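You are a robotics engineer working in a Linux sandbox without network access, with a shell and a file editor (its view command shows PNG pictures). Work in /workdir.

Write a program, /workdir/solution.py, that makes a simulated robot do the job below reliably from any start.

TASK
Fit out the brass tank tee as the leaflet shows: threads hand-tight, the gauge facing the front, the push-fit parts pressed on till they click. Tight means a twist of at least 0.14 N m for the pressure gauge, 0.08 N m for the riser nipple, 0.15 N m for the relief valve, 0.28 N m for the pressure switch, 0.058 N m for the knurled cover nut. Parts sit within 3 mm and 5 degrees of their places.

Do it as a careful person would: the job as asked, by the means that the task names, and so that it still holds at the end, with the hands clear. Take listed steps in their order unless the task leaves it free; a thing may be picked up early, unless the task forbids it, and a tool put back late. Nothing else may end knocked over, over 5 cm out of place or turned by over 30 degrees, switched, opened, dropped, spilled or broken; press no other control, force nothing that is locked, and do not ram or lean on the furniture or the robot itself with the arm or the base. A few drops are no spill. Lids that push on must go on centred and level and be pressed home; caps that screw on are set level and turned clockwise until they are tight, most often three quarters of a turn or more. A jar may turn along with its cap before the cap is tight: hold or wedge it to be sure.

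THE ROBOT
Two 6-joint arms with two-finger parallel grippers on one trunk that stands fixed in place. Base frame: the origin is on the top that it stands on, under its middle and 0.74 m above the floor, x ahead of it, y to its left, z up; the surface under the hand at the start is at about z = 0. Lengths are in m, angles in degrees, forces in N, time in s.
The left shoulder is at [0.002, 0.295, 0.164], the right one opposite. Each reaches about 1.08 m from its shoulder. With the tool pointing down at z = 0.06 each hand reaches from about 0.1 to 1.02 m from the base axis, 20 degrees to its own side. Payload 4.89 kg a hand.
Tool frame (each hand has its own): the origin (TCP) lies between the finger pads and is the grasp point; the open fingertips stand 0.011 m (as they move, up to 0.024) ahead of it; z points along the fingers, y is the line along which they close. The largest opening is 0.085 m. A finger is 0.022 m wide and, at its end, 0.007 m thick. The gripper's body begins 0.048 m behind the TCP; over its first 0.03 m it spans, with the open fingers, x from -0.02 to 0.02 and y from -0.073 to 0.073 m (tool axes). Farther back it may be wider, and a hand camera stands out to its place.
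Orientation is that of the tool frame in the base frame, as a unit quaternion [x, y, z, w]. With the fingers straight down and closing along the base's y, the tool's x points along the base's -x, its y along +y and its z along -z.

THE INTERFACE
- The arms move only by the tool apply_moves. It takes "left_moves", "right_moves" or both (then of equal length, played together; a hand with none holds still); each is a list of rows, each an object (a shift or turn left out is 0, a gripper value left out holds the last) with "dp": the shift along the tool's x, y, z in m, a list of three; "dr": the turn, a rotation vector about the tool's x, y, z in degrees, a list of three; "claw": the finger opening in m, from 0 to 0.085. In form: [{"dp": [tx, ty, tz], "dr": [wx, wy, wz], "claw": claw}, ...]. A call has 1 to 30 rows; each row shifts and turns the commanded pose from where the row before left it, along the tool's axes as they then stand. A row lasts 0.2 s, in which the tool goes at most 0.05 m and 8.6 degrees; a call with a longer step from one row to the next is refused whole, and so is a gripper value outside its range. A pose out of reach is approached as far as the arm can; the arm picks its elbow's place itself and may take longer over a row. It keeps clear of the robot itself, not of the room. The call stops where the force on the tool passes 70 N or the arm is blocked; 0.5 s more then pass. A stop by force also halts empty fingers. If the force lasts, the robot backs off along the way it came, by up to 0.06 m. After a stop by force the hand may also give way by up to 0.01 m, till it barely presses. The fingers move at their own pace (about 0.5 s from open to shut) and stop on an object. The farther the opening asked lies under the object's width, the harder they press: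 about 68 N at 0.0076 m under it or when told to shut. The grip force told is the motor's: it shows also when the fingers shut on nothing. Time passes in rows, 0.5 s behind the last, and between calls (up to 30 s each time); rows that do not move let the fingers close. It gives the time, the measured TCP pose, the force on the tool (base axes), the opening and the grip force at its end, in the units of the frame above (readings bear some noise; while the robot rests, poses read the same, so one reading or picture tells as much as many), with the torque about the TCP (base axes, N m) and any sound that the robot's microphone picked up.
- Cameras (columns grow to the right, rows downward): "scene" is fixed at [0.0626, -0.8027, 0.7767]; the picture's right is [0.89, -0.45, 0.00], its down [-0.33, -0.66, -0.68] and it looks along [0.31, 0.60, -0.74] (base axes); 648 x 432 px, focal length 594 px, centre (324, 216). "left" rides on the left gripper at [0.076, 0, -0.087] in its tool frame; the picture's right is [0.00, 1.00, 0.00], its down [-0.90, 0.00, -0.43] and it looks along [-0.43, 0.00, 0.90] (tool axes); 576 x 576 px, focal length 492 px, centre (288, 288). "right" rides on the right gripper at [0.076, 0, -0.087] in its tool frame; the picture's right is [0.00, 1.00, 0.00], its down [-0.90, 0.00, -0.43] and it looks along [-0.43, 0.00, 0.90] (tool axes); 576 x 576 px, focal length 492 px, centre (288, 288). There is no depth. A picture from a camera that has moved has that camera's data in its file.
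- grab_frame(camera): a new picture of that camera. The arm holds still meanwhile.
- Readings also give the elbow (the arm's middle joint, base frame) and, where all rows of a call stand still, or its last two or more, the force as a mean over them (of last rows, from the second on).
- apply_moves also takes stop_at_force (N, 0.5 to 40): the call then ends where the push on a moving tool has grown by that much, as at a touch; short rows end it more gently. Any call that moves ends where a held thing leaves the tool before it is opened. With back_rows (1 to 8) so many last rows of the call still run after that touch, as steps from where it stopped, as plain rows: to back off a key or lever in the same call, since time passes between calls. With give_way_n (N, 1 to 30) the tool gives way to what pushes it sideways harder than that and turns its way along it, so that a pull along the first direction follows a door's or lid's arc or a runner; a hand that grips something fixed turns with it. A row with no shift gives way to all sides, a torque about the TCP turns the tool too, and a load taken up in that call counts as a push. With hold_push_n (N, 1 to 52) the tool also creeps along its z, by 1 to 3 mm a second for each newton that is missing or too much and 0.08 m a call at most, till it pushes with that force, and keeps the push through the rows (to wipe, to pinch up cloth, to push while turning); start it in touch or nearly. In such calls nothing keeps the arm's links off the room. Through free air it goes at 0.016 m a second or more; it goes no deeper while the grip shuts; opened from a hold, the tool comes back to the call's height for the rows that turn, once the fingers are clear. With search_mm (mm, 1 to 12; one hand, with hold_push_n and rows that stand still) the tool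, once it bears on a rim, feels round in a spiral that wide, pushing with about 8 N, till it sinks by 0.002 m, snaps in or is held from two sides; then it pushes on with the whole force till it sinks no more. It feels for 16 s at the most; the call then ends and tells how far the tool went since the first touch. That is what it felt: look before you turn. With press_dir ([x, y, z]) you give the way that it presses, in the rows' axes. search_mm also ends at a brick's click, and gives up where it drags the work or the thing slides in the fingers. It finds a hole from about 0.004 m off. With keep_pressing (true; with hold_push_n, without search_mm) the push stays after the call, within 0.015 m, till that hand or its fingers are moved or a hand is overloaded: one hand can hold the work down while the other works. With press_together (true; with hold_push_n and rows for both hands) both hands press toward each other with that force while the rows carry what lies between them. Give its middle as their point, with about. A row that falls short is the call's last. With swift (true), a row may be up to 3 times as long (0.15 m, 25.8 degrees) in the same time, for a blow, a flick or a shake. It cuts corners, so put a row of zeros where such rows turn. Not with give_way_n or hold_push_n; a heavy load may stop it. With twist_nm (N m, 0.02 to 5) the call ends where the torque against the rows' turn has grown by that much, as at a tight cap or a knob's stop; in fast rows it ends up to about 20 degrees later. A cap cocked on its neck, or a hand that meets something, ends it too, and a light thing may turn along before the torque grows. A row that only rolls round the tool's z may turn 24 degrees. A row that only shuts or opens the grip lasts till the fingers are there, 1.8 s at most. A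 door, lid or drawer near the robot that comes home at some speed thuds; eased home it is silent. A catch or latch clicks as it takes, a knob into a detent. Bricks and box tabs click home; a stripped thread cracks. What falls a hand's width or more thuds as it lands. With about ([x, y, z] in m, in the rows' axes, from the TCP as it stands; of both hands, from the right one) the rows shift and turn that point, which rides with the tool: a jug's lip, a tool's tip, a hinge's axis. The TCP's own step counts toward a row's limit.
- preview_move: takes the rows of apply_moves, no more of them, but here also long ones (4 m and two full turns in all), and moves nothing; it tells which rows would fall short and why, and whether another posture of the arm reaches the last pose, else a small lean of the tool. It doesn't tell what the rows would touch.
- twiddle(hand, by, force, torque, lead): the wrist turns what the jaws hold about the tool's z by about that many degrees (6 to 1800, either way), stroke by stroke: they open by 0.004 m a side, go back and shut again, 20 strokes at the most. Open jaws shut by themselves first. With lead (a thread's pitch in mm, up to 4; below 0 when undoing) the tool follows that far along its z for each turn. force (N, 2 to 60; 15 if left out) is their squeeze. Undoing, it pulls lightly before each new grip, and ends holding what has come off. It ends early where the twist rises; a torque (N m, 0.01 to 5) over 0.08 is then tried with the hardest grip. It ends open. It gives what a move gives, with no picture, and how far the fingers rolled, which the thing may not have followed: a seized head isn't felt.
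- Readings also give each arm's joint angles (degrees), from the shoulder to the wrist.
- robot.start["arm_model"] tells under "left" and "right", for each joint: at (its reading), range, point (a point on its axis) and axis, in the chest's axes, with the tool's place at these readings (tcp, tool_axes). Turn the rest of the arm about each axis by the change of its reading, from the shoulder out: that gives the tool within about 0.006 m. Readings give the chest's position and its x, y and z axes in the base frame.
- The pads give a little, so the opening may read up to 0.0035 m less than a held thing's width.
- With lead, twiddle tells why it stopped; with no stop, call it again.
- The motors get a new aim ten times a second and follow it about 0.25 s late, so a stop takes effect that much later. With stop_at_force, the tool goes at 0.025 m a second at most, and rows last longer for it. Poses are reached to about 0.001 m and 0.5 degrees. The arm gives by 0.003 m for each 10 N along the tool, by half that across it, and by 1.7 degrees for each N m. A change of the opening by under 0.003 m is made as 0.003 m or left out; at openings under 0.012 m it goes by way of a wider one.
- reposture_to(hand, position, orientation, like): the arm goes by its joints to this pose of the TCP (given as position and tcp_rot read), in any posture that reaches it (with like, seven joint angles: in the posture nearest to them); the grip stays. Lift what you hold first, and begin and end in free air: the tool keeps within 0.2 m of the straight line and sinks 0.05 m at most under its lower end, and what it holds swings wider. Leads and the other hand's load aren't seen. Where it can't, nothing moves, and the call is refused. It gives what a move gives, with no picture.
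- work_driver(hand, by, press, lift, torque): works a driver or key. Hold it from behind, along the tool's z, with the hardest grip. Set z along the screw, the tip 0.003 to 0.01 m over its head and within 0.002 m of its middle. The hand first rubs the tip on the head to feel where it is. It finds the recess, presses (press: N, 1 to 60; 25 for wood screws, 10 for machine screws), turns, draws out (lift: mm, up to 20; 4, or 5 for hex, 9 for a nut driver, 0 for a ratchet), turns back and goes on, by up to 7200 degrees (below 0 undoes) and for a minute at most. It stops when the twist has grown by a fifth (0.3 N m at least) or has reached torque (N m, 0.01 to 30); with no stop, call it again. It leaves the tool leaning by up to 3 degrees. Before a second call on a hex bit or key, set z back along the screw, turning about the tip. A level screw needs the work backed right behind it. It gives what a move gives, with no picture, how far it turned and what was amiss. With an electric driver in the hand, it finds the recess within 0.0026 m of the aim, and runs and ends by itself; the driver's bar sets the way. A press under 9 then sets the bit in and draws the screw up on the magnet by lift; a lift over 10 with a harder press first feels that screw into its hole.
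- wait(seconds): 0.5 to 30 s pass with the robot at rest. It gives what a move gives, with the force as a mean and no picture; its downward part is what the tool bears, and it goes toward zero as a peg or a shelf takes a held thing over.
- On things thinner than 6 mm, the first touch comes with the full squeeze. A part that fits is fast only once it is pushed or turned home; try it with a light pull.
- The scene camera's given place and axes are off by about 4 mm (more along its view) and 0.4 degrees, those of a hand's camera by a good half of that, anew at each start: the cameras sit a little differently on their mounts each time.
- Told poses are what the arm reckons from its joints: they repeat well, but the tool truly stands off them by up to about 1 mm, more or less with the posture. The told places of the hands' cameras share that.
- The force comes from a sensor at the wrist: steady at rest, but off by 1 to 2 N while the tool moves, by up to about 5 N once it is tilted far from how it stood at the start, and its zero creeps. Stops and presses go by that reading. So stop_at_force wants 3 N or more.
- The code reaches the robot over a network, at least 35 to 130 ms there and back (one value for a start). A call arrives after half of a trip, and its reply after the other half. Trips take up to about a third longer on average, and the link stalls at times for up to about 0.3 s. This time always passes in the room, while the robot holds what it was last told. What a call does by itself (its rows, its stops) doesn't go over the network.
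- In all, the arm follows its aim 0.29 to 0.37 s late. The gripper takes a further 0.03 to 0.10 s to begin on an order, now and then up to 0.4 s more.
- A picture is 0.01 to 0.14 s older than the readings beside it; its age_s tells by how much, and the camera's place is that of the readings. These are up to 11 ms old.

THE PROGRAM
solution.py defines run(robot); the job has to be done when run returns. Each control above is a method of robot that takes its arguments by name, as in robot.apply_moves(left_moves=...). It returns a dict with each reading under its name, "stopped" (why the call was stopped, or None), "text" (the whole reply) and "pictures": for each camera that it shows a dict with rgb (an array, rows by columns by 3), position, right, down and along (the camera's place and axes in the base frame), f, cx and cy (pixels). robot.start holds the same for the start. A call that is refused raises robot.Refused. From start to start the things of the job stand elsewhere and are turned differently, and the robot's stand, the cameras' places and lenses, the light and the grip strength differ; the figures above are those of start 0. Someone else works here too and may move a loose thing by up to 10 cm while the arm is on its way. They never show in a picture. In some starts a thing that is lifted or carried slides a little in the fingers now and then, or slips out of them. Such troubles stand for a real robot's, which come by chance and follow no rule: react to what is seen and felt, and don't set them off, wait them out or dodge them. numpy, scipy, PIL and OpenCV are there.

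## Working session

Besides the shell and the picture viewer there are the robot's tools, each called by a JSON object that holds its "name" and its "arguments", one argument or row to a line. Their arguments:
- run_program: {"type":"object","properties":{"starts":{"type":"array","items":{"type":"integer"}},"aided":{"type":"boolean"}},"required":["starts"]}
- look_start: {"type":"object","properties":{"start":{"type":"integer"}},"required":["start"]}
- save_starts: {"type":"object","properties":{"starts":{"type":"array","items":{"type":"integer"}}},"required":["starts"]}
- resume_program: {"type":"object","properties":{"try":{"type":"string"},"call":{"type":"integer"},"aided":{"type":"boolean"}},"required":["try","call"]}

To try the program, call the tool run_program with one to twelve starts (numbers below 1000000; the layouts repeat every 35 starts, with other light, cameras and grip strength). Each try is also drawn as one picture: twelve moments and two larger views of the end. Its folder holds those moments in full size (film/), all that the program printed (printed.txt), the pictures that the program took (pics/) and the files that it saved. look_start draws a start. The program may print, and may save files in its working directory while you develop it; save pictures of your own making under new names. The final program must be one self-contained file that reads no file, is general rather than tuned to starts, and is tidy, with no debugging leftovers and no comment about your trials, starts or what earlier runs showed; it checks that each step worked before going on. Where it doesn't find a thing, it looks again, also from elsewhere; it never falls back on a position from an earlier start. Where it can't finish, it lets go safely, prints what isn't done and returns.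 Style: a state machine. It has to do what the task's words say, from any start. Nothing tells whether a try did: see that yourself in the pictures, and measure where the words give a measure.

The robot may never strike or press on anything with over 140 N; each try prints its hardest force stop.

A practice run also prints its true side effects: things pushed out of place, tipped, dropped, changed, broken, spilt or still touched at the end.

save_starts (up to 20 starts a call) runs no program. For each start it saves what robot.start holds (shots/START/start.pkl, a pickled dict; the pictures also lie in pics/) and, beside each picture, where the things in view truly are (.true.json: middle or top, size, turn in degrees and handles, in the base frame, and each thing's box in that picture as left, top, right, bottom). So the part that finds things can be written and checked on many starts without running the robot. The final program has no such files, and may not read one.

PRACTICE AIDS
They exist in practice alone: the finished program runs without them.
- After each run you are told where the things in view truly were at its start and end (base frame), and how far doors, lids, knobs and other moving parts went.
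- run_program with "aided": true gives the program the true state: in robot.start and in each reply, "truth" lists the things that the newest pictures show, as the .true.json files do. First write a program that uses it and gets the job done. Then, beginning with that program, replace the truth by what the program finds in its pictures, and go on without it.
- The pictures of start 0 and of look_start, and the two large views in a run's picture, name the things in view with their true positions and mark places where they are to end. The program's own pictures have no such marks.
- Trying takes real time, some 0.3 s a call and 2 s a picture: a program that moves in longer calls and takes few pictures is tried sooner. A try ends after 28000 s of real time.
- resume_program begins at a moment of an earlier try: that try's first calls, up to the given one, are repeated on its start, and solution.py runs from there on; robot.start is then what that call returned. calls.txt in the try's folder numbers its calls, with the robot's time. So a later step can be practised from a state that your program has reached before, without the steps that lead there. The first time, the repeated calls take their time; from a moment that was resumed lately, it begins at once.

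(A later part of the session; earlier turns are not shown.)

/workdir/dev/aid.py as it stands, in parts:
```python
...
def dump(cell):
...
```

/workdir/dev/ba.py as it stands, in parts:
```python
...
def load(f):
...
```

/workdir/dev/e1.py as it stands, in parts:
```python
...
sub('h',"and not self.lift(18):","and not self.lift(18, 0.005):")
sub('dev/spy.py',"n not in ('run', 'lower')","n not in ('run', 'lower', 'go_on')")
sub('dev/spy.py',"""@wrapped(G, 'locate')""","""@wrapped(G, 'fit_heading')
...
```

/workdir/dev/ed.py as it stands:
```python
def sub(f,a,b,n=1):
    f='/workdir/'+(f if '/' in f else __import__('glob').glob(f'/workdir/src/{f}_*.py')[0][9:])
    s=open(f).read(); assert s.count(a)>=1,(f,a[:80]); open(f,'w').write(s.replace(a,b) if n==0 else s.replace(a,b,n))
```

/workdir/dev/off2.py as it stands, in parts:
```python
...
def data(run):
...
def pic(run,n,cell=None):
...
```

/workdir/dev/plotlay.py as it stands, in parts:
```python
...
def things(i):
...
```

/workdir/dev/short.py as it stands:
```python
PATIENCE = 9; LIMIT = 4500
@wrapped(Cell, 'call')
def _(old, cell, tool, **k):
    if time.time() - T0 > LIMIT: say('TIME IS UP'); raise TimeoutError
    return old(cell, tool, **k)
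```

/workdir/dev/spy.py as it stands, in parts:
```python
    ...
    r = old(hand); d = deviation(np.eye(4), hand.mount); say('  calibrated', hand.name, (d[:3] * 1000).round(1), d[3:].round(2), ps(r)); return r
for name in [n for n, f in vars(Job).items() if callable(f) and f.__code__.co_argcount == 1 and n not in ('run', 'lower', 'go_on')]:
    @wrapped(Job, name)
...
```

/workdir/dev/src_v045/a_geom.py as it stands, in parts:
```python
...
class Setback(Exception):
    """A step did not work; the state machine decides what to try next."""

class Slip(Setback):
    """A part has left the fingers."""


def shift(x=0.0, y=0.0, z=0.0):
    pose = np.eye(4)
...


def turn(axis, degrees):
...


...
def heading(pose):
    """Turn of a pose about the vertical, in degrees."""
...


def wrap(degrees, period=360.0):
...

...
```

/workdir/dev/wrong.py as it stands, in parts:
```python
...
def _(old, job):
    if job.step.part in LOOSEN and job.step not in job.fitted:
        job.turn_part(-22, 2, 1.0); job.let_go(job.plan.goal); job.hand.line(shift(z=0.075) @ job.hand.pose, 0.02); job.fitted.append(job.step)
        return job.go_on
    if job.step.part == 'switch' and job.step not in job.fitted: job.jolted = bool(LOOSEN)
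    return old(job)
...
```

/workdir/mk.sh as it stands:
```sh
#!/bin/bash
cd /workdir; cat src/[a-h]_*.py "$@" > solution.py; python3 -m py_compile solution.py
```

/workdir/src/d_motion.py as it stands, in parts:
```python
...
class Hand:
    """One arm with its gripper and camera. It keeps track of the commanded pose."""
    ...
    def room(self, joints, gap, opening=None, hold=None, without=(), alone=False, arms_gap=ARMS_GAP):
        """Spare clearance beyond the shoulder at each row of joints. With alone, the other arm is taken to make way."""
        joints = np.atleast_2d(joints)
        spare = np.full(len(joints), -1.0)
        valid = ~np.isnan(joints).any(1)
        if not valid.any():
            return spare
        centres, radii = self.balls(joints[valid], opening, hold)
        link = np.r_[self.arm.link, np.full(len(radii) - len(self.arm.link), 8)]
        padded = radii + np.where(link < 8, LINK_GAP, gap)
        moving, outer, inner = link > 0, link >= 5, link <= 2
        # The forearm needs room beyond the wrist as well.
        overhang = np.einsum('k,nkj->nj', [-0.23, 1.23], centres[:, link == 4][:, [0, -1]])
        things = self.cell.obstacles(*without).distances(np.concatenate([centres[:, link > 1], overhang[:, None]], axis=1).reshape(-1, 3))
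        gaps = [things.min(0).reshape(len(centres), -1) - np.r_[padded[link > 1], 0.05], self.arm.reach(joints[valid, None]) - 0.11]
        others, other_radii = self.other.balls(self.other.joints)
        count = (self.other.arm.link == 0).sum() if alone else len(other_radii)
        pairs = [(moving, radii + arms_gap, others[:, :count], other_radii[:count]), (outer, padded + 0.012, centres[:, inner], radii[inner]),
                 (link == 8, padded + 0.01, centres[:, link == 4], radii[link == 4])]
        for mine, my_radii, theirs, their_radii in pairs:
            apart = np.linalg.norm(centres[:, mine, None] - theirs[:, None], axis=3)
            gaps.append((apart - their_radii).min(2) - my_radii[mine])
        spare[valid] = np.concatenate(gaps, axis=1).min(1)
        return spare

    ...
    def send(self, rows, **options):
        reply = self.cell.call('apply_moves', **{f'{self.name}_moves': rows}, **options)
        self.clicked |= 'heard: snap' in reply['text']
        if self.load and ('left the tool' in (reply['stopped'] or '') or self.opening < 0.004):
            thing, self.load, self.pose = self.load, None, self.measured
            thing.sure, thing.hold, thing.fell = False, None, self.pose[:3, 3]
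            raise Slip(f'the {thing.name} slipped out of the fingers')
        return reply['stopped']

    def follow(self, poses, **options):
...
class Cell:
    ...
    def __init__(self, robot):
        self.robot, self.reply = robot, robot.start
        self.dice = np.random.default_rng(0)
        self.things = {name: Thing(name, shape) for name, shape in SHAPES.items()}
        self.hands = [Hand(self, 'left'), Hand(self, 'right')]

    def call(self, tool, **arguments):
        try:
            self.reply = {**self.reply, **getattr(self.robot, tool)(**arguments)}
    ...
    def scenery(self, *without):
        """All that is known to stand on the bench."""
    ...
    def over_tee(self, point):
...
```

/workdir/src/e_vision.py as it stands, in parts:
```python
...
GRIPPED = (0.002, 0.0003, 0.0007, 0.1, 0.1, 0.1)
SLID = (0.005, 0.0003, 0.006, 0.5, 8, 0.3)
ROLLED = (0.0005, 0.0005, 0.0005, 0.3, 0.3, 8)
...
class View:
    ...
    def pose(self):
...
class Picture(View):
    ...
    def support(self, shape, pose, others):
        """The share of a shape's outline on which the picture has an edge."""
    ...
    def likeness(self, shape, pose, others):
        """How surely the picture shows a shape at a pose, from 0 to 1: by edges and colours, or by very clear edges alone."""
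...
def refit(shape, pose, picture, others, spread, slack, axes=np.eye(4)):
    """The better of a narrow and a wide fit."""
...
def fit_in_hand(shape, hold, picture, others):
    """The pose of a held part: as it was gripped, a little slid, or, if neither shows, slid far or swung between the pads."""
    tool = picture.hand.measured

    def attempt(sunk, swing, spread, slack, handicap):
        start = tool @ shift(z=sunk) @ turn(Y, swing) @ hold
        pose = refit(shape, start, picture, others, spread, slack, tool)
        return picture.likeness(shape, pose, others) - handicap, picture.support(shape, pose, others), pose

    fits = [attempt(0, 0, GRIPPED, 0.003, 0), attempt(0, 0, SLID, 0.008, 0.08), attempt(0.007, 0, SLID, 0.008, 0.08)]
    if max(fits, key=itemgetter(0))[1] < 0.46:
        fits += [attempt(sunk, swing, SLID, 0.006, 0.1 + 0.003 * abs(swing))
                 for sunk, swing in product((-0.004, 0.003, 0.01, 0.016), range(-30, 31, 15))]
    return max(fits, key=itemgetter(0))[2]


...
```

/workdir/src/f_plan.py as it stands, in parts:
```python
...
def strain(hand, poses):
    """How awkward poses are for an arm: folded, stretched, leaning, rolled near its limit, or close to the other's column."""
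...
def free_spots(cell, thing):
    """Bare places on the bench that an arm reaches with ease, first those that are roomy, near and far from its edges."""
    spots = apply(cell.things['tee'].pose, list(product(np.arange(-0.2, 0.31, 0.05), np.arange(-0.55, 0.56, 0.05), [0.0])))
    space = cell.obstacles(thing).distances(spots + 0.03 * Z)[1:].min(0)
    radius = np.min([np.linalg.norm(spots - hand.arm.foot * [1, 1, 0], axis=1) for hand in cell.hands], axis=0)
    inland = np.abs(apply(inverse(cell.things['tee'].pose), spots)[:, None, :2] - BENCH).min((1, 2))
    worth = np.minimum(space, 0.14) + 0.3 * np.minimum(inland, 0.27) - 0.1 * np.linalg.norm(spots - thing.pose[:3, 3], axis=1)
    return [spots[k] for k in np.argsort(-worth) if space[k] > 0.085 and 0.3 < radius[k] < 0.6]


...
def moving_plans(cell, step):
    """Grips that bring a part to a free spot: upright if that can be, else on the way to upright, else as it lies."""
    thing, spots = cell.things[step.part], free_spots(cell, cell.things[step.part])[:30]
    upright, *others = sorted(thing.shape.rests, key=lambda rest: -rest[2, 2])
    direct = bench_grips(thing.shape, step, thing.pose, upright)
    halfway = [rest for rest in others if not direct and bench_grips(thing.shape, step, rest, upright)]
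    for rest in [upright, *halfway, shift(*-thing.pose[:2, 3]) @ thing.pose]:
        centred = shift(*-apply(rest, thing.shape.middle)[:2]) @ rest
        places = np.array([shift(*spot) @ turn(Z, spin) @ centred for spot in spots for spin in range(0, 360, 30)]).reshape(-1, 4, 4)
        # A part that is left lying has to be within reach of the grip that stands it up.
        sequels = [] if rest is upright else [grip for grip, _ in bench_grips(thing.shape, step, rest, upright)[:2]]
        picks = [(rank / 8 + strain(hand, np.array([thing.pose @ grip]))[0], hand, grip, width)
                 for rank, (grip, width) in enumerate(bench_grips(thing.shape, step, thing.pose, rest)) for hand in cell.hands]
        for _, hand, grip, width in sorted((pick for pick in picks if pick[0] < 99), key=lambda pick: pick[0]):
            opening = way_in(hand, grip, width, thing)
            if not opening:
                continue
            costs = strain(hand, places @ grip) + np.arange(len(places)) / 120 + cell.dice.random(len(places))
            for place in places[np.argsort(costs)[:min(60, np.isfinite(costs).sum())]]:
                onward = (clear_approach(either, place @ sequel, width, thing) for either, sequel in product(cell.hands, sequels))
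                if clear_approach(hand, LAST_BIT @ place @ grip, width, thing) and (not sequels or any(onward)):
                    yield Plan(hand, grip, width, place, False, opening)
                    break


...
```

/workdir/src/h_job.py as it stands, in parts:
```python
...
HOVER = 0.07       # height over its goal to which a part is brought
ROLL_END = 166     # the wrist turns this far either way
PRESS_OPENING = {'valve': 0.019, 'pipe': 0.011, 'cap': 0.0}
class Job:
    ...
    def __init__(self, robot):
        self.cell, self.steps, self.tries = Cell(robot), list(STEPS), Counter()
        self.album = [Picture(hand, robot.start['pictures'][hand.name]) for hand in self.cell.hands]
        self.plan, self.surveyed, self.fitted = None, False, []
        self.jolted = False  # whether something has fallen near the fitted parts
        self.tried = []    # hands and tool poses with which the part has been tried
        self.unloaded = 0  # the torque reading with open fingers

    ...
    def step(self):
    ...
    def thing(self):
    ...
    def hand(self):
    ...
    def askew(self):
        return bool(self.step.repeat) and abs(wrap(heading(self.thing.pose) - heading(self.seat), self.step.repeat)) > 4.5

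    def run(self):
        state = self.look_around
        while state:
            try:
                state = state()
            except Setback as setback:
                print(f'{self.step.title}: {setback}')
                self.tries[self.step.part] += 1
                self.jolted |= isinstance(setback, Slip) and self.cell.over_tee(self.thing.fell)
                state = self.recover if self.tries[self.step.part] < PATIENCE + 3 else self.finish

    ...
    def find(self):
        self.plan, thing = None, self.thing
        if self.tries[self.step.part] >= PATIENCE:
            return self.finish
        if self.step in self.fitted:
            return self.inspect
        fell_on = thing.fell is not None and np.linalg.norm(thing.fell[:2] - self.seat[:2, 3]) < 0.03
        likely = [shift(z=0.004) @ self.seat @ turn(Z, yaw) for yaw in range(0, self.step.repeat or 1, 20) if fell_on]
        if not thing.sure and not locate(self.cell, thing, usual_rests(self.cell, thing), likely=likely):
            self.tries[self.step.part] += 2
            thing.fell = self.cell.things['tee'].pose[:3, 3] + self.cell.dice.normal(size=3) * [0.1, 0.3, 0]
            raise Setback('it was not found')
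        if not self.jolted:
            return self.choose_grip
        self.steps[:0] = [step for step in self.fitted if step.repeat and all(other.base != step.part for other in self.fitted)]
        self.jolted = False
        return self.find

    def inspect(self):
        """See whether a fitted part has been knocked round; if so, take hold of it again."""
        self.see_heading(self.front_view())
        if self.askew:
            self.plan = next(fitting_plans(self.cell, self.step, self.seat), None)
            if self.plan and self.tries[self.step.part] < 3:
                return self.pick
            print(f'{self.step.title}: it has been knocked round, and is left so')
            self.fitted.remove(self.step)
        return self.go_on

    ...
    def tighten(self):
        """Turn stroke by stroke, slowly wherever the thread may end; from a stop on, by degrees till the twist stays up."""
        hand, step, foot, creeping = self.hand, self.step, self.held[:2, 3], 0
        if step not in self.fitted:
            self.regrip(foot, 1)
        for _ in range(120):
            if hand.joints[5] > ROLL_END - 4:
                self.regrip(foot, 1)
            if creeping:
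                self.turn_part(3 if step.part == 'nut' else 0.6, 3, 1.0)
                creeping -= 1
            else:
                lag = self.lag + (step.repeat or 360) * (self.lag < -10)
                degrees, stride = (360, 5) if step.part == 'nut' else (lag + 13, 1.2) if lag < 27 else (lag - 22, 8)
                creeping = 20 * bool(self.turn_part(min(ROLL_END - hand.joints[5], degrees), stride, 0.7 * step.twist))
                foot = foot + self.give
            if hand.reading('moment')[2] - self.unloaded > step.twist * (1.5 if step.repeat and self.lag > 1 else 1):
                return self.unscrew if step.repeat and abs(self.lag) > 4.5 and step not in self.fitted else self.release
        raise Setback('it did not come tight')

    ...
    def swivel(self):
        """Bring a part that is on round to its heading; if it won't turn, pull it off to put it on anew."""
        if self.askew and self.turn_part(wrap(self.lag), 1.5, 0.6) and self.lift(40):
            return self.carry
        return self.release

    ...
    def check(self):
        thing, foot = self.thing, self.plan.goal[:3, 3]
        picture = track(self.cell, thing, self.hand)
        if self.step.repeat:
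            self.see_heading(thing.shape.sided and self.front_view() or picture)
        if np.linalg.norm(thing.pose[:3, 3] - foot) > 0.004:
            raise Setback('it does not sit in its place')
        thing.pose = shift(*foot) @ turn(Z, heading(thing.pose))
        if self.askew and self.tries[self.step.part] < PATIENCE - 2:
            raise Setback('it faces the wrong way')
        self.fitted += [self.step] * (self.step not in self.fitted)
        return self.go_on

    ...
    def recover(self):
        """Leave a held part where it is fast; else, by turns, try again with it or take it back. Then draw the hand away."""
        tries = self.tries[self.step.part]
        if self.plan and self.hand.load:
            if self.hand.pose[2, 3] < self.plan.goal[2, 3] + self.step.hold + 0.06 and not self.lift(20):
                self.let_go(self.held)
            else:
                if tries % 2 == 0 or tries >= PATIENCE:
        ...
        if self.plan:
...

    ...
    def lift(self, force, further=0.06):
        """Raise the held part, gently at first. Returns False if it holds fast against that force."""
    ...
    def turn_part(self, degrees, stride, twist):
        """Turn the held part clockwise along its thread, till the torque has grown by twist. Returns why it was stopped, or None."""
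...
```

```bash
cd /workdir/dev && cat > v3.py <<'E'
from off2 import *
k=int(sys.argv[1]); out=[]
def variants(shape,hold,P,O):
    tool=P.hand.measured; R={}
    def att(sunk,swing,spread,slack):
        p=refit(shape,tool@shift(z=sunk)@turn(Y,swing)@hold,P,O,spread,slack,tool); return P.likeness(shape,p,O),P.support(shape,p,O),p
    S0=(0.003,0.0003,0.006,0.1,0.1,0.1)
    return dict(g=att(0,0,GRIPPED,.003),s0=att(0,0,SLID,.008),s7=att(.007,0,SLID,.008),p3=att(0.003,0,S0,.008),p7=att(.007,0,S0,.008),p10=att(.010,0,S0,.008),p14=att(.014,0,S0,.008))
for i,d in enumerate(sorted(glob.glob('/workdir/runs/0[34]*/pics.pkl'))):
    run=d.split('/')[-2]
    if i%2!=k or int(run[:3])<35: continue
    try: D=data(run)
    except Exception: continue
    for n,p in enumerate(D['pics']):
        if p['state'] and p['state'][0]=='carry' and p['things'][p['state'][1]][1] is not None and p['state'][1] in p['known']:
            name=p['state'][1]; cell,P=pic(run,n); t=cell.things[name]; K=p['known'][name]; g=P.tool@t.hold
            if g[2,2]<.95: continue
            moved=abs(K['foot_top_z'][0]-g[2,3])>.0022 or K['tilt']>1
            if not moved and (n+i)%4: continue
            out.append((run,n,name,K,g,variants(t.shape,t.hold,P,cell.scenery())))
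pickle.dump(out,open(f'v3_{k}.pkl','wb')); print(len(out))
E
(timeout 570 python3 v3.py 0 & timeout 570 python3 v3.py 1; wait); cat > v4.py <<'E'
from off2 import *
R=sum((pickle.load(open(f'v3_{k}.pkl','rb')) for k in (0,1)),[])
for run,n,name,K,g,V in R:
    dz=K['foot_top_z'][0]-g[2,3]
    if abs(dz)>.0022 or K['tilt']>1:
        print(run[:3]+run[9:],n,name,f"dz{dz*1e3:.0f} t{K['tilt']} g{np.degrees(np.arccos(min(1,g[2,2]))):.0f}|",' '.join(f"{k}:{100*l:.0f}/{100*s:.0f},{(p[2,3]-g[2,3])*1e3:.0f}"+(f",t{np.degrees(np.arccos(min(1,p[2,2]))):.0f}" if k[0]=='s' else '') for k,(l,s,p) in V.items()))
E
python3 v4.py
```

```text
34
42
03845 39 gauge dz-1 t2 g0| g:45/55,-0 s0:47/57,-0,t4 s7:46/55,-1,t5 p3:45/56,-0 p7:45/56,-0 p10:45/56,-0 p14:41/53,-0
03845 86 relief dz-3 t1 g0| g:33/53,0 s0:46/71,-2,t1 s7:46/71,-2,t1 p3:43/67,-2 p7:44/67,-2 p10:44/67,-2 p14:44/67,-2
03845 129 switch dz-4 t6 g0| g:32/43,0 s0:38/58,-2,t6 s7:24/45,-1,t3 p3:28/44,-1 p7:18/42,-1 p10:17/41,-1 p14:10/31,-5
03952 44 cover dz-7 t0 g0| g:27/33,0 s0:83/90,-8,t0 s7:66/72,-9,t2 p3:81/88,-8 p7:81/88,-8 p10:81/88,-8 p14:81/88,-8
04038 45 switch dz-10 t7 g0| g:28/32,-1 s0:58/72,-5,t6 s7:56/69,-7,t6 p3:41/46,-6 p7:39/46,-7 p10:39/47,-7 p14:40/47,-7
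04190 48 nut dz-5 t1 g0| g:22/38,0 s0:24/36,6,t4 s7:67/73,-6,t1 p3:67/73,-5 p7:67/72,-6 p10:67/72,-6 p14:66/72,-6
044351 64 valve dz-3 t0 g0| g:32/42,-1 s0:63/75,-4,t0 s7:62/75,-4,t0 p3:63/75,-4 p7:63/75,-4 p10:36/45,-10 p14:18/33,-15
04444 34 switch dz-5 t1 g0| g:30/42,-1 s0:50/65,-2,t4 s7:50/65,-2,t3 p3:47/63,-3 p7:49/65,-3 p10:49/65,-3 p14:31/42,-12
04444 65 switch dz-5 t2 g0| g:30/58,0 s0:41/61,0,t1 s7:38/56,-4,t1 p3:42/60,0 p7:35/53,-4 p10:34/53,-4 p14:6/33,-8
04444 90 valve dz-3 t3 g0| g:28/43,-1 s0:52/66,-1,t3 s7:29/41,-7,t4 p3:36/50,-2 p7:26/44,-7 p10:22/41,-6 p14:10/42,-13
046359 48 switch dz-7 t1 g0| g:23/40,-0 s0:38/59,-6,t1 s7:41/61,-5,t6 p3:45/64,-6 p7:46/67,-6 p10:46/67,-6 p14:46/67,-6
046359 49 switch dz-4 t5 g0| g:42/61,0 s0:43/62,1,t1 s7:33/46,-0,t1 p3:43/62,0 p7:32/45,1 p10:29/43,0 p14:25/35,-12
046359 57 cover dz-8 t0 g0| g:33/39,-0 s0:84/92,-9,t0 s7:84/92,-9,t0 p3:83/91,-9 p7:83/91,-9 p10:83/91,-9 p14:83/91,-9
041214 55 cover dz-11 t1 g0| g:29/37,-0 s0:32/39,-2,t1 s7:74/84,-12,t1 p3:69/78,-12 p7:69/78,-12 p10:69/78,-12 p14:69/78,-12
041214 59 nut dz3 t0 g0| g:27/39,0 s0:28/39,0,t11 s7:30/48,20,t42 p3:27/44,-5 p7:17/32,-7 p10:18/41,-9 p14:9/38,-11
041214 60 nut dz3 t0 g0| g:28/42,0 s0:27/40,1,t1 s7:16/31,-5,t6 p3:24/40,-3 p7:17/34,-8 p10:18/41,-11 p14:8/39,-11
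041214 93 valve dz-11 t31 g0| g:17/34,0 s0:22/34,-1,t4 s7:21/33,-4,t0 p3:23/39,-2 p7:20/33,-4 p10:22/34,-5 p14:28/35,-7
04163 35 relief dz-3 t0 g0| g:38/47,-0 s0:55/69,-4,t0 s7:55/69,-4,t0 p3:54/66,-4 p7:55/66,-4 p10:55/66,-4 p14:39/49,-15
04173 25 gauge dz-8 t0 g0| g:13/48,-0 s0:17/56,-2,t0 s7:20/61,-5,t0 p3:17/56,-2 p7:19/59,-5 p10:19/59,-5 p14:18/57,-6
04173 37 switch dz-5 t0 g0| g:26/35,-1 s0:50/66,-5,t0 s7:51/66,-5,t0 p3:51/67,-5 p7:51/67,-5 p10:51/67,-5 p14:27/40,-6
04173 41 cover dz-5 t0 g0| g:33/38,0 s0:78/85,-6,t0 s7:78/85,-6,t0 p3:75/82,-6 p7:75/82,-6 p10:75/81,-6 p14:75/82,-6
04173 53 valve dz-6 t2 g0| g:29/39,-0 s0:68/78,-6,t2 s7:68/78,-6,t2 p3:52/62,-6 p7:52/62,-6 p10:52/62,-6 p14:45/50,-12
044350 55 valve dz-3 t1 g0| g:16/37,0 s0:48/81,-3,t1 s7:6/33,-9,t4 p3:9/29,-4 p7:6/33,-2 p10:6/32,-10 p14:6/32,-12
046358 37 relief dz-2 t1 g0| g:45/59,0 s0:53/66,-2,t0 s7:53/66,-2,t0 p3:52/65,-2 p7:53/65,-2 p10:54/66,-2 p14:24/34,-15
046358 46 cover dz-3 t0 g0| g:68/74,-4 s0:76/84,-5,t0 s7:75/83,-5,t0 p3:73/81,-5 p7:73/81,-5 p10:74/81,-5 p14:74/81,-5
046358 54 valve dz-2 t4 g0| g:36/42,-0 s0:56/71,0,t3 s7:56/72,0,t3 p3:40/47,-0 p7:40/47,-0 p10:40/47,-0 p14:24/27,-6
```

```bash
cd /workdir/dev && python3 - <<'E'
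from ed import sub
sub('a','''

class Slip(Setback):
    """A part has left the fingers."""
''','')
sub('d','''        # The forearm needs room beyond the wrist as well.
''','''        # From other things the forearm needs a wider berth, also beyond the wrist.
        berth = np.r_[(padded + 0.024 * (link == 4))[link > 1], 0.05]
''')
sub('d',"gaps = [things.min(0).reshape(len(centres), -1) - np.r_[padded[link > 1], 0.05], self","gaps = [things.min(0).reshape(len(centres), -1) - berth, self")
sub('d','''        self.clicked |= 'heard: snap' in reply['text']
        if self.load and ('left the tool' in (reply['stopped'] or '') or self.opening < 0.004):
            thing, self.load, self.pose = self.load, None, self.measured
            thing.sure, thing.hold, thing.fell = False, None, self.pose[:3, 3]
            raise Slip(f'the {thing.name} slipped out of the fingers')
        return reply['stopped']
''','''        stopped = reply['stopped'] or ''
        self.clicked |= 'heard: snap' in reply['text']
        self.cell.jolted |= 'blocked' in stopped or 'passed its limit' in stopped
        if self.load and ('left the tool' in stopped or self.opening < 0.004):
            thing, self.load, self.pose = self.load, None, self.measured
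            thing.sure, thing.hold, thing.fell = False, None, self.pose[:3, 3]
            self.cell.jolted |= self.cell.over_tee(thing.fell)
            raise Setback(f'the {thing.name} slipped out of the fingers')
        return reply['stopped']
''')
sub('d','''        self.hands = [Hand(self, 'left'), Hand(self, 'right')]
''','''        self.hands = [Hand(self, 'left'), Hand(self, 'right')]
        self.jolted = False  # whether something may have knocked the fitted parts
        self.used_spots = []  # where parts were to be set down
''')
sub('f','''    worth = np.minimum(space, 0.14) + 0.3 * np.minimum(inland, 0.27) - 0.1 * np.linalg.norm(spots - thing.pose[:3, 3], axis=1)
''','''    worth = np.minimum(space, 0.14) + 0.3 * np.minimum(inland, 0.27) - 0.1 * np.linalg.norm(spots - thing.pose[:3, 3], axis=1)
    worth -= 0.1 * sum(np.linalg.norm(spots - spot, axis=1) < 0.12 for spot in cell.bad_spots)
''')
sub('d',"self.used_spots = []  # where parts were to be set down","self.bad_spots = []  # where a part could not be set down")
sub('f','''            costs = strain(hand, places @ grip) + np.arange(len(places)) / 120 + cell.dice.random(len(places))
''','''            costs = strain(hand, places @ grip) + np.arange(len(places)) / 120 + cell.dice.random(len(places))
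            costs += 3 * np.linalg.norm((places - thing.pose)[:, :3, 3], axis=1)
''')
sub('h','''        self.jolted = False  # whether something has fallen near the fitted parts
''','')
sub('h','''                self.jolted |= isinstance(setback, Slip) and self.cell.over_tee(self.thing.fell)
''','')
sub('h',"if not self.jolted:","if not self.cell.jolted:")
sub('h',"self.jolted = False\n","self.cell.jolted = False\n")
sub('h','''        return bool(self.step.repeat) and abs(wrap(heading(self.thing.pose) - heading(self.seat), self.step.repeat)) > 4.5
''','''        """By how many degrees the part stands turned from its heading."""
        return self.step.repeat and abs(wrap(heading(self.thing.pose) - heading(self.seat), self.step.repeat))
''')
sub('h','''        if self.askew:
            self.plan''','''        if self.askew > 3:
            self.plan''')
sub('h','''            print(f'{self.step.title}: it has been knocked round, and is left so')
''','''        if self.askew > MOST_ASKEW:
            print(f'{self.step.title}: it has been knocked round, and is left so')
''')
sub('h',"if self.askew and self.turn_part(wrap(self.lag), 1.5, 0.6) and self.lift(40):","if self.turn_part(wrap(self.lag), 1.5, 0.6) and self.askew > MOST_ASKEW and self.lift(40):")
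sub('h',"if self.askew and self.tries","if self.askew > MOST_ASKEW and self.tries")
sub('h',"abs(self.lag) > 4.5 and","abs(self.lag) > MOST_ASKEW and")
sub('h',"ROLL_END = 166 ","MOST_ASKEW = 4.5   # how far from its heading a fitted part may stand\nROLL_END = 166 ")
sub('h','''        tries = self.tries[self.step.part]
        if self.plan and self.hand.load:
''','''        tries = self.tries[self.step.part]
        if self.plan and self.hand.load:
            self.cell.bad_spots.append(self.plan.goal[:3, 3])
''')
sub('e',"SLID = (0.005, 0.0003, 0.006, 0.5, 8, 0.3)","SLID = (0.003, 0.0003, 0.006, 0.1, 0.1, 0.1)\nSWUNG = (0.005, 0.0003, 0.006, 0.5, 8, 0.3)")
sub('e',"fits = [attempt(0, 0, GRIPPED, 0.003, 0), attempt(0, 0, SLID, 0.008, 0.08), attempt(0.007, 0, SLID, 0.008, 0.08)]",
"fits = [attempt(0, 0, GRIPPED, 0.003, 0), attempt(0.007, 0, SLID, 0.008, 0.06), *(attempt(sunk, 0, SWUNG, 0.008, 0.08) for sunk in (0, 0.007))]")
sub('e',"attempt(sunk, swing, SLID, 0.006,","attempt(sunk, swing, SWUNG, 0.006,")
sub('dev/wrong.py',"job.jolted","job.cell.jolted")
sub('dev/spy.py',"'lower', 'go_on')","'lower', 'go_on', 'front_view')")
E
grep -n "jolted\|Slip\|askew" ../src/*.py *.py | grep -v "^v[0-9]" | cut -c1-170; cat psim.py | head -80; cat ps.sh
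```

```text
../src/d_motion.py:115:        self.cell.jolted |= 'blocked' in stopped or 'passed its limit' in stopped
../src/d_motion.py:119:            self.cell.jolted |= self.cell.over_tee(thing.fell)
../src/d_motion.py:275:        self.jolted = False  # whether something may have knocked the fitted parts
../src/h_job.py:57:    def askew(self):
../src/h_job.py:98:        if not self.cell.jolted:
../src/h_job.py:101:        self.cell.jolted = False
../src/h_job.py:107:        if self.askew > 3:
../src/h_job.py:111:        if self.askew > MOST_ASKEW:
../src/h_job.py:268:        if self.turn_part(wrap(self.lag), 1.5, 0.6) and self.askew > MOST_ASKEW and self.lift(40):
../src/h_job.py:285:        if self.askew > MOST_ASKEW and self.tries[self.step.part] < PATIENCE - 2:
e1.py:2:sub('a','''def shift(x=0.0''','''class Slip(Setback):
e1.py:7:sub('d',"raise Setback(f'the {thing.name} slipped out","raise Slip(f'the {thing.name} slipped out")
e1.py:56:        self.jolted = False  # whether something has fallen near the fitted parts
e1.py:60:                self.jolted |= isinstance(setback, Slip) and self.cell.over_tee(self.thing.fell)
e1.py:80:        if not self.jolted:
e1.py:83:        self.jolted = False
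e1.py:93:        if self.askew:
e1.py:102:    def askew(self):
e1.py:113:        if self.askew and self.turn_part(wrap(self.lag), 1.5, 0.6) and self.lift(40):
e1.py:132:        if self.askew and self.tries[self.step.part] < PATIENCE - 2:
wrong.py:2:# practice: first fittings are put on askew
wrong.py:18:    if job.step.part == 'switch' and job.step not in job.fitted: job.cell.jolted = bool(LOOSEN)
"""Planning-only stand-in: kinematics and truth, no contact, no pictures.  psim.py layouts... | r<seed>..."""
import sys; sys.argv,ARGS=sys.argv[:1],sys.argv[1:]
from off2 import *
import json, traceback
NAMES={'switch cover':'cover','knurled cover nut':'nut','push-fit ball valve':'valve','push-fit end cap':'cap','leaflet':'leaflet','blue pipe stub':'pipe'}
def layout(i):
    T={}
    for f in glob.glob(f'/workdir/shots/{i}/pics/*.true.json'):
        for t in json.load(open(f))['things']:
            if t['name'] in NAMES: T[NAMES[t['name']]]=t
    p=T['pipe']['centre']; tee=shift(round((p[0]-.411)/.05)*.05+.3165,round((p[1]+.29)/.05)*.05); W={'tee':tee}
    for r,(c,slots) in RACKS.items():
        W[r]=tee@shift(.03,.29 if 'left' in r else -.29)
        for k,s in slots.items(): W[k]=W[r]@s
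    for k in('cover','nut','cap'):
        if k in T: W[k]=shift(*T[k]['centre'][:2])@turn(Z,T[k]['yaw']+90)
    t=T.get('leaflet'); W['leaflet']=shift(t['centre'][0]-.007,t['centre'][1]+.004)@turn(Z,t['yaw']+90) if t else tee@shift(.23)
    if 'valve' in T:
        t=T['valve']; rest=min(SHAPES['valve'].rests,key=lambda r:np.linalg.norm(r[2,:3]-[-.25,.97,0])); r=turn(Z,t['yaw']+90-heading(rest))@rest
        W['valve']=shift(*(t['centre'][:2]-apply(r,SHAPES['valve'].middle)[:2]))@r
    return W
def scatter(W,k,rng,rest=None,near=None,gap=.02):
    others=Shape(ROOM[1:]+[s for n,p in W.items() if n!=k for s in SHAPES[n].placed(p)]); sh=SHAPES[k]
    while True:
        xy=rng.uniform([0,-.7],[.57,.51]) if near is None else near+rng.normal(size=2)*.08
        p=shift(*xy)@turn(Z,rng.uniform(0,360))@(sh.rests[0] if rest is None else rest)
        if others.distances(apply(p,sh.corners)).min()>gap and xy[0]>-.02: W[k]=p; return
class Fake:
    class Refused(Exception): pass
    def __init__(s,i,W):
        s.start=pickle.load(open(f'/workdir/shots/{i}/start.pkl','rb')); s.r={**s.start,'text':'','stopped':None}; s.W=W; s.worst=(1,); s.arms=(999,); s.jump=(0,); s.job=None
        s.A={h:Arm(s.start['arm_model'][h],np.array(s.start['chest position'])) for h in('left','right')}; s.P={}
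        for h in s.A:
            s.P[h]=shift(*s.r[h+'_position']); s.P[h][:3,:3]=Rotation.from_quat(s.r[h+'_tcp_rot']).as_matrix()
    def put(s,h):
        old=JOINT_RANGE.copy(); JOINT_RANGE[0]-=8; JOINT_RANGE[1]+=8; q=s.A[h].solve(s.P[h])[0]; JOINT_RANGE[:]=old
        assert not np.isnan(q).any(),'unreachable'
        s.jump=max(s.jump,(round(np.abs(q-s.A[h].joints(s.r[h+'_joint angles'])).max()),s.job and s.job.now)) if s.job and s.job.now!='look_around' else s.jump
        s.r[h+'_joint angles']=s.A[h].reading(q).tolist(); s.r[h+'_position']=s.P[h][:3,3].tolist(); s.r[h+'_tcp_rot']=Rotation.from_matrix(s.P[h][:3,:3]).as_quat().tolist(); return q
    def reposture_to(s,hand,position,like,orientation):
        s.P[hand]=shift(*position); s.P[hand][:3,:3]=Rotation.from_quat(orientation).as_matrix(); s.put(hand); return dict(s.r)
    def apply_moves(s,**k):
        for h in s.A:
            Q=[]; rows=k.get(h+'_moves') or []
            for r in rows:
                dp,dr=np.array(r.get('dp',[0,0,0.])),np.array(r.get('dr',[0,0,0.]))
                if np.linalg.norm(dp)>.05 or np.linalg.norm(dr)>(24 if np.abs(dr[:2]).max()<1e-3 else 8.6): raise s.Refused(f'long row {dp} {dr}')
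                s.P[h]=s.P[h]@shift(*dp)@turn(dr,1); s.r['t']+=.2
                if 'claw' in r: s.r[h+'_grip_width']=r['claw']
                elif r: Q.append(s.put(h))
            if Q and s.job:
                hand=next(x for x in s.job.cell.hands if x.name==h); me=s.job.steps and s.job.step.part
                O=Shape(ROOM+[x for n,p in s.W.items() if not(n==me and s.job.plan) for x in SHAPES[n].placed(p)]); c,r=hand.balls(Q); c,r=c[:,8:],r[8:]
                d=O.distances(c.reshape(-1,3)).min(0).reshape(len(Q),-1)-r
                c2,r2=hand.other.balls(hand.other.joints); s.arms=min(s.arms,(round((np.linalg.norm(c[:,:,None]-c2[0],axis=3)-r[:,None]-r2).min()*1000),s.job.now,me)) if s.job.now!='look_around' else s.arms
                w=np.unravel_index(d.argmin(),d.shape); s.worst=min(s.worst,(round(d.min(),4),s.job.now,me,h,int(w[1])+8,c[w].round(2).tolist()))
        s.r['t']+=.5; return dict(s.r)
class Pic(View):
    def __init__(s,hand,data=None): super().__init__(hand,hand.joints)
    def likeness(s,*a): return 1
    confirms=likeness
def f_locate(cell,thing,rests,yaws=None,shape=None,album=None,distances=None,likely=()):
    shape=shape or thing.shape; pose=cell.robot.W[thing.name]; pts=apply(pose,shape.skin(shape.size/7)[0])
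    close=m.look(cell,pts[pts[:,2]>.004],np.clip(1.15*shape.size,.22,.6),cell.scenery(thing)); thing.pose=pose
    if close is None: raise Setback(f'no look at {thing.name}')
    thing.sure=True; thing.seen=close; return True
m.Picture,m.locate,m.track,m.refit=Pic,f_locate,lambda *a:0,lambda sh,p,*a:p
m.fit_in_hand=lambda sh,hold,pic,o:pic.hand.measured@hold
m.fit_heading=lambda sh,p,*a:p
m.calibrate=lambda hand:hand.cell.things['tee'].pose
LOGS=[]; m.print=lambda t:LOGS.append(t)
class J(Job):
    def take(s,hold,width): s.hand.grip(width); s.thing.hold,s.hand.load=hold,s.thing
    def let_go(s,pose): super().let_go(pose); s.cell.robot.W[s.step.part]=pose
    def lower(s): s.hand.line(s.plan.goal@inverse(s.thing.hold)); s.hand.clicked=True
    def start_thread(s): s.lower(); s.turn_part(14,2,1); s.regrip(s.held[:2,3],1); s.turn_part(ROLL_END-s.hand.joints[5],8,1); s.regrip(s.held[:2,3],1); s.turn_part(s.lag%(s.step.repeat or 1)+.1,8,1); return s.release
    def shove(s): LOGS.append(f'[{s.step.part} {s.hand.name[0]} shove {(s.plan.goal-s.thing.pose)[:2,3].round(2)}]'); r=super().shove(); s.cell.robot.W[s.step.part]=s.plan.goal; return r
    def pick(s):
        lean=round(np.degrees(np.arccos(-(s.thing.pose@s.plan.grip)[2,2].clip(-1,1))))
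        if lean or not s.plan.final: LOGS.append(f"[{s.step.part} {s.hand.name[0]}{'' if s.plan.final else ' move'} {lean}]")
#!/bin/bash
# ps.sh layouts...   (two at a time)
cd /workdir/dev; printf "%s\n" "$@" | xargs -P2 -n1 python3 psim.py 2>&1 | sort -V | uniq | tail -${N:-36} | sed -E 's/Not done.*/FAIL/; s/np.float64//; s/ for the (left|right) arm//g; s/\[valve . move 30\]//' | cut -c1-${W:-260}
```

```bash
cd /workdir/dev && python3 - <<'E'
from ed import sub
sub('h',"if self.turn_part(wrap(self.lag), 1.5, 0.6) and","if self.askew and self.turn_part(wrap(self.lag), 1.5, 0.6) and")
E
W=200 timeout 575 ./ps.sh $(seq 0 34)
```

```text
0 t445 cpu12  [valve r 10]
1 t458 cpu14 [valve l move 0]  [cap l 10]
2 t523 cpu20 [cover r 20] [valve l move 0] 
3 t503 cpu25 slow(7, 'pick') 
4 t515 cpu29 slow(7, 'pick') [cover r shove [-0.03  0.1 ]] [valve l move 20] 
5 t485 cpu19 [switch r 10] [nut r 30] [valve l move 0] 
6 t480 cpu13 [cover r 20] [nut r 10] [valve r move 10]  [valve r 10]
7 t453 cpu15 [valve l move 0] 
8 t455 cpu16 [nut r 20] 
9 t492 cpu18 [nut r 20]  [cap l 20]
10 t456 cpu18  [cap r 10]
11 t435 cpu13 
12 t480 cpu16 [valve l move 10] 
13 t485 cpu74 slow(59, 'carry') [nut r 10] [valve l move 20]  [valve r 10] [cap r 10]
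14 t518 cpu20 [switch r 10] [cover r 20] [valve l move 0]  [cap r 10]
15 t426 cpu13 
16 t455 cpu13 
17 t496 cpu18 [cover r move 20] [valve l move 0] 
18 t442 cpu15 [switch r 10] [nut r 10] [valve l move 10] 
19 t447 cpu15  [valve r 10]
20 t484 cpu40 slow(20, 'carry') [nut r 20] [valve r move 50] [cap r 10]
21 t460 cpu14 
22 t476 cpu14 [nut r 20] [valve l move 0] 
23 t466 cpu15 [nut r 10]  [cap r 10]
24 t458 cpu15 [cover r 10] [nut r 20] [valve l move 10]  [cap r 20]
25 t464 cpu13 [nut r 30] [valve l move 0] 
26 t511 cpu20 [cover r 10] 
27 t461 cpu13 [nut r 10]  [cap r 10]
28 t461 cpu16 [valve l move 60]
29 t491 cpu26 [valve l shove [-0.01  0.05]] [valve l move 10] 
30 t523 cpu42 slow(20, 'carry') [cover r 10] [nut r 10] [valve l move 0]  [cap r 10]
31 t462 cpu16  [cap r 10]
32 t437 cpu13  [cap r 10]
33 t484 cpu16 [valve l move 0] 
34 t443 cpu15 
```

```bash
cd /workdir && sed -i 's/^PATIENCE = 9; LIMIT = 4500/LIMIT = 5500/' dev/short.py && ./mk.sh dev/spy.py dev/short.py
```

```text
(no output)
```

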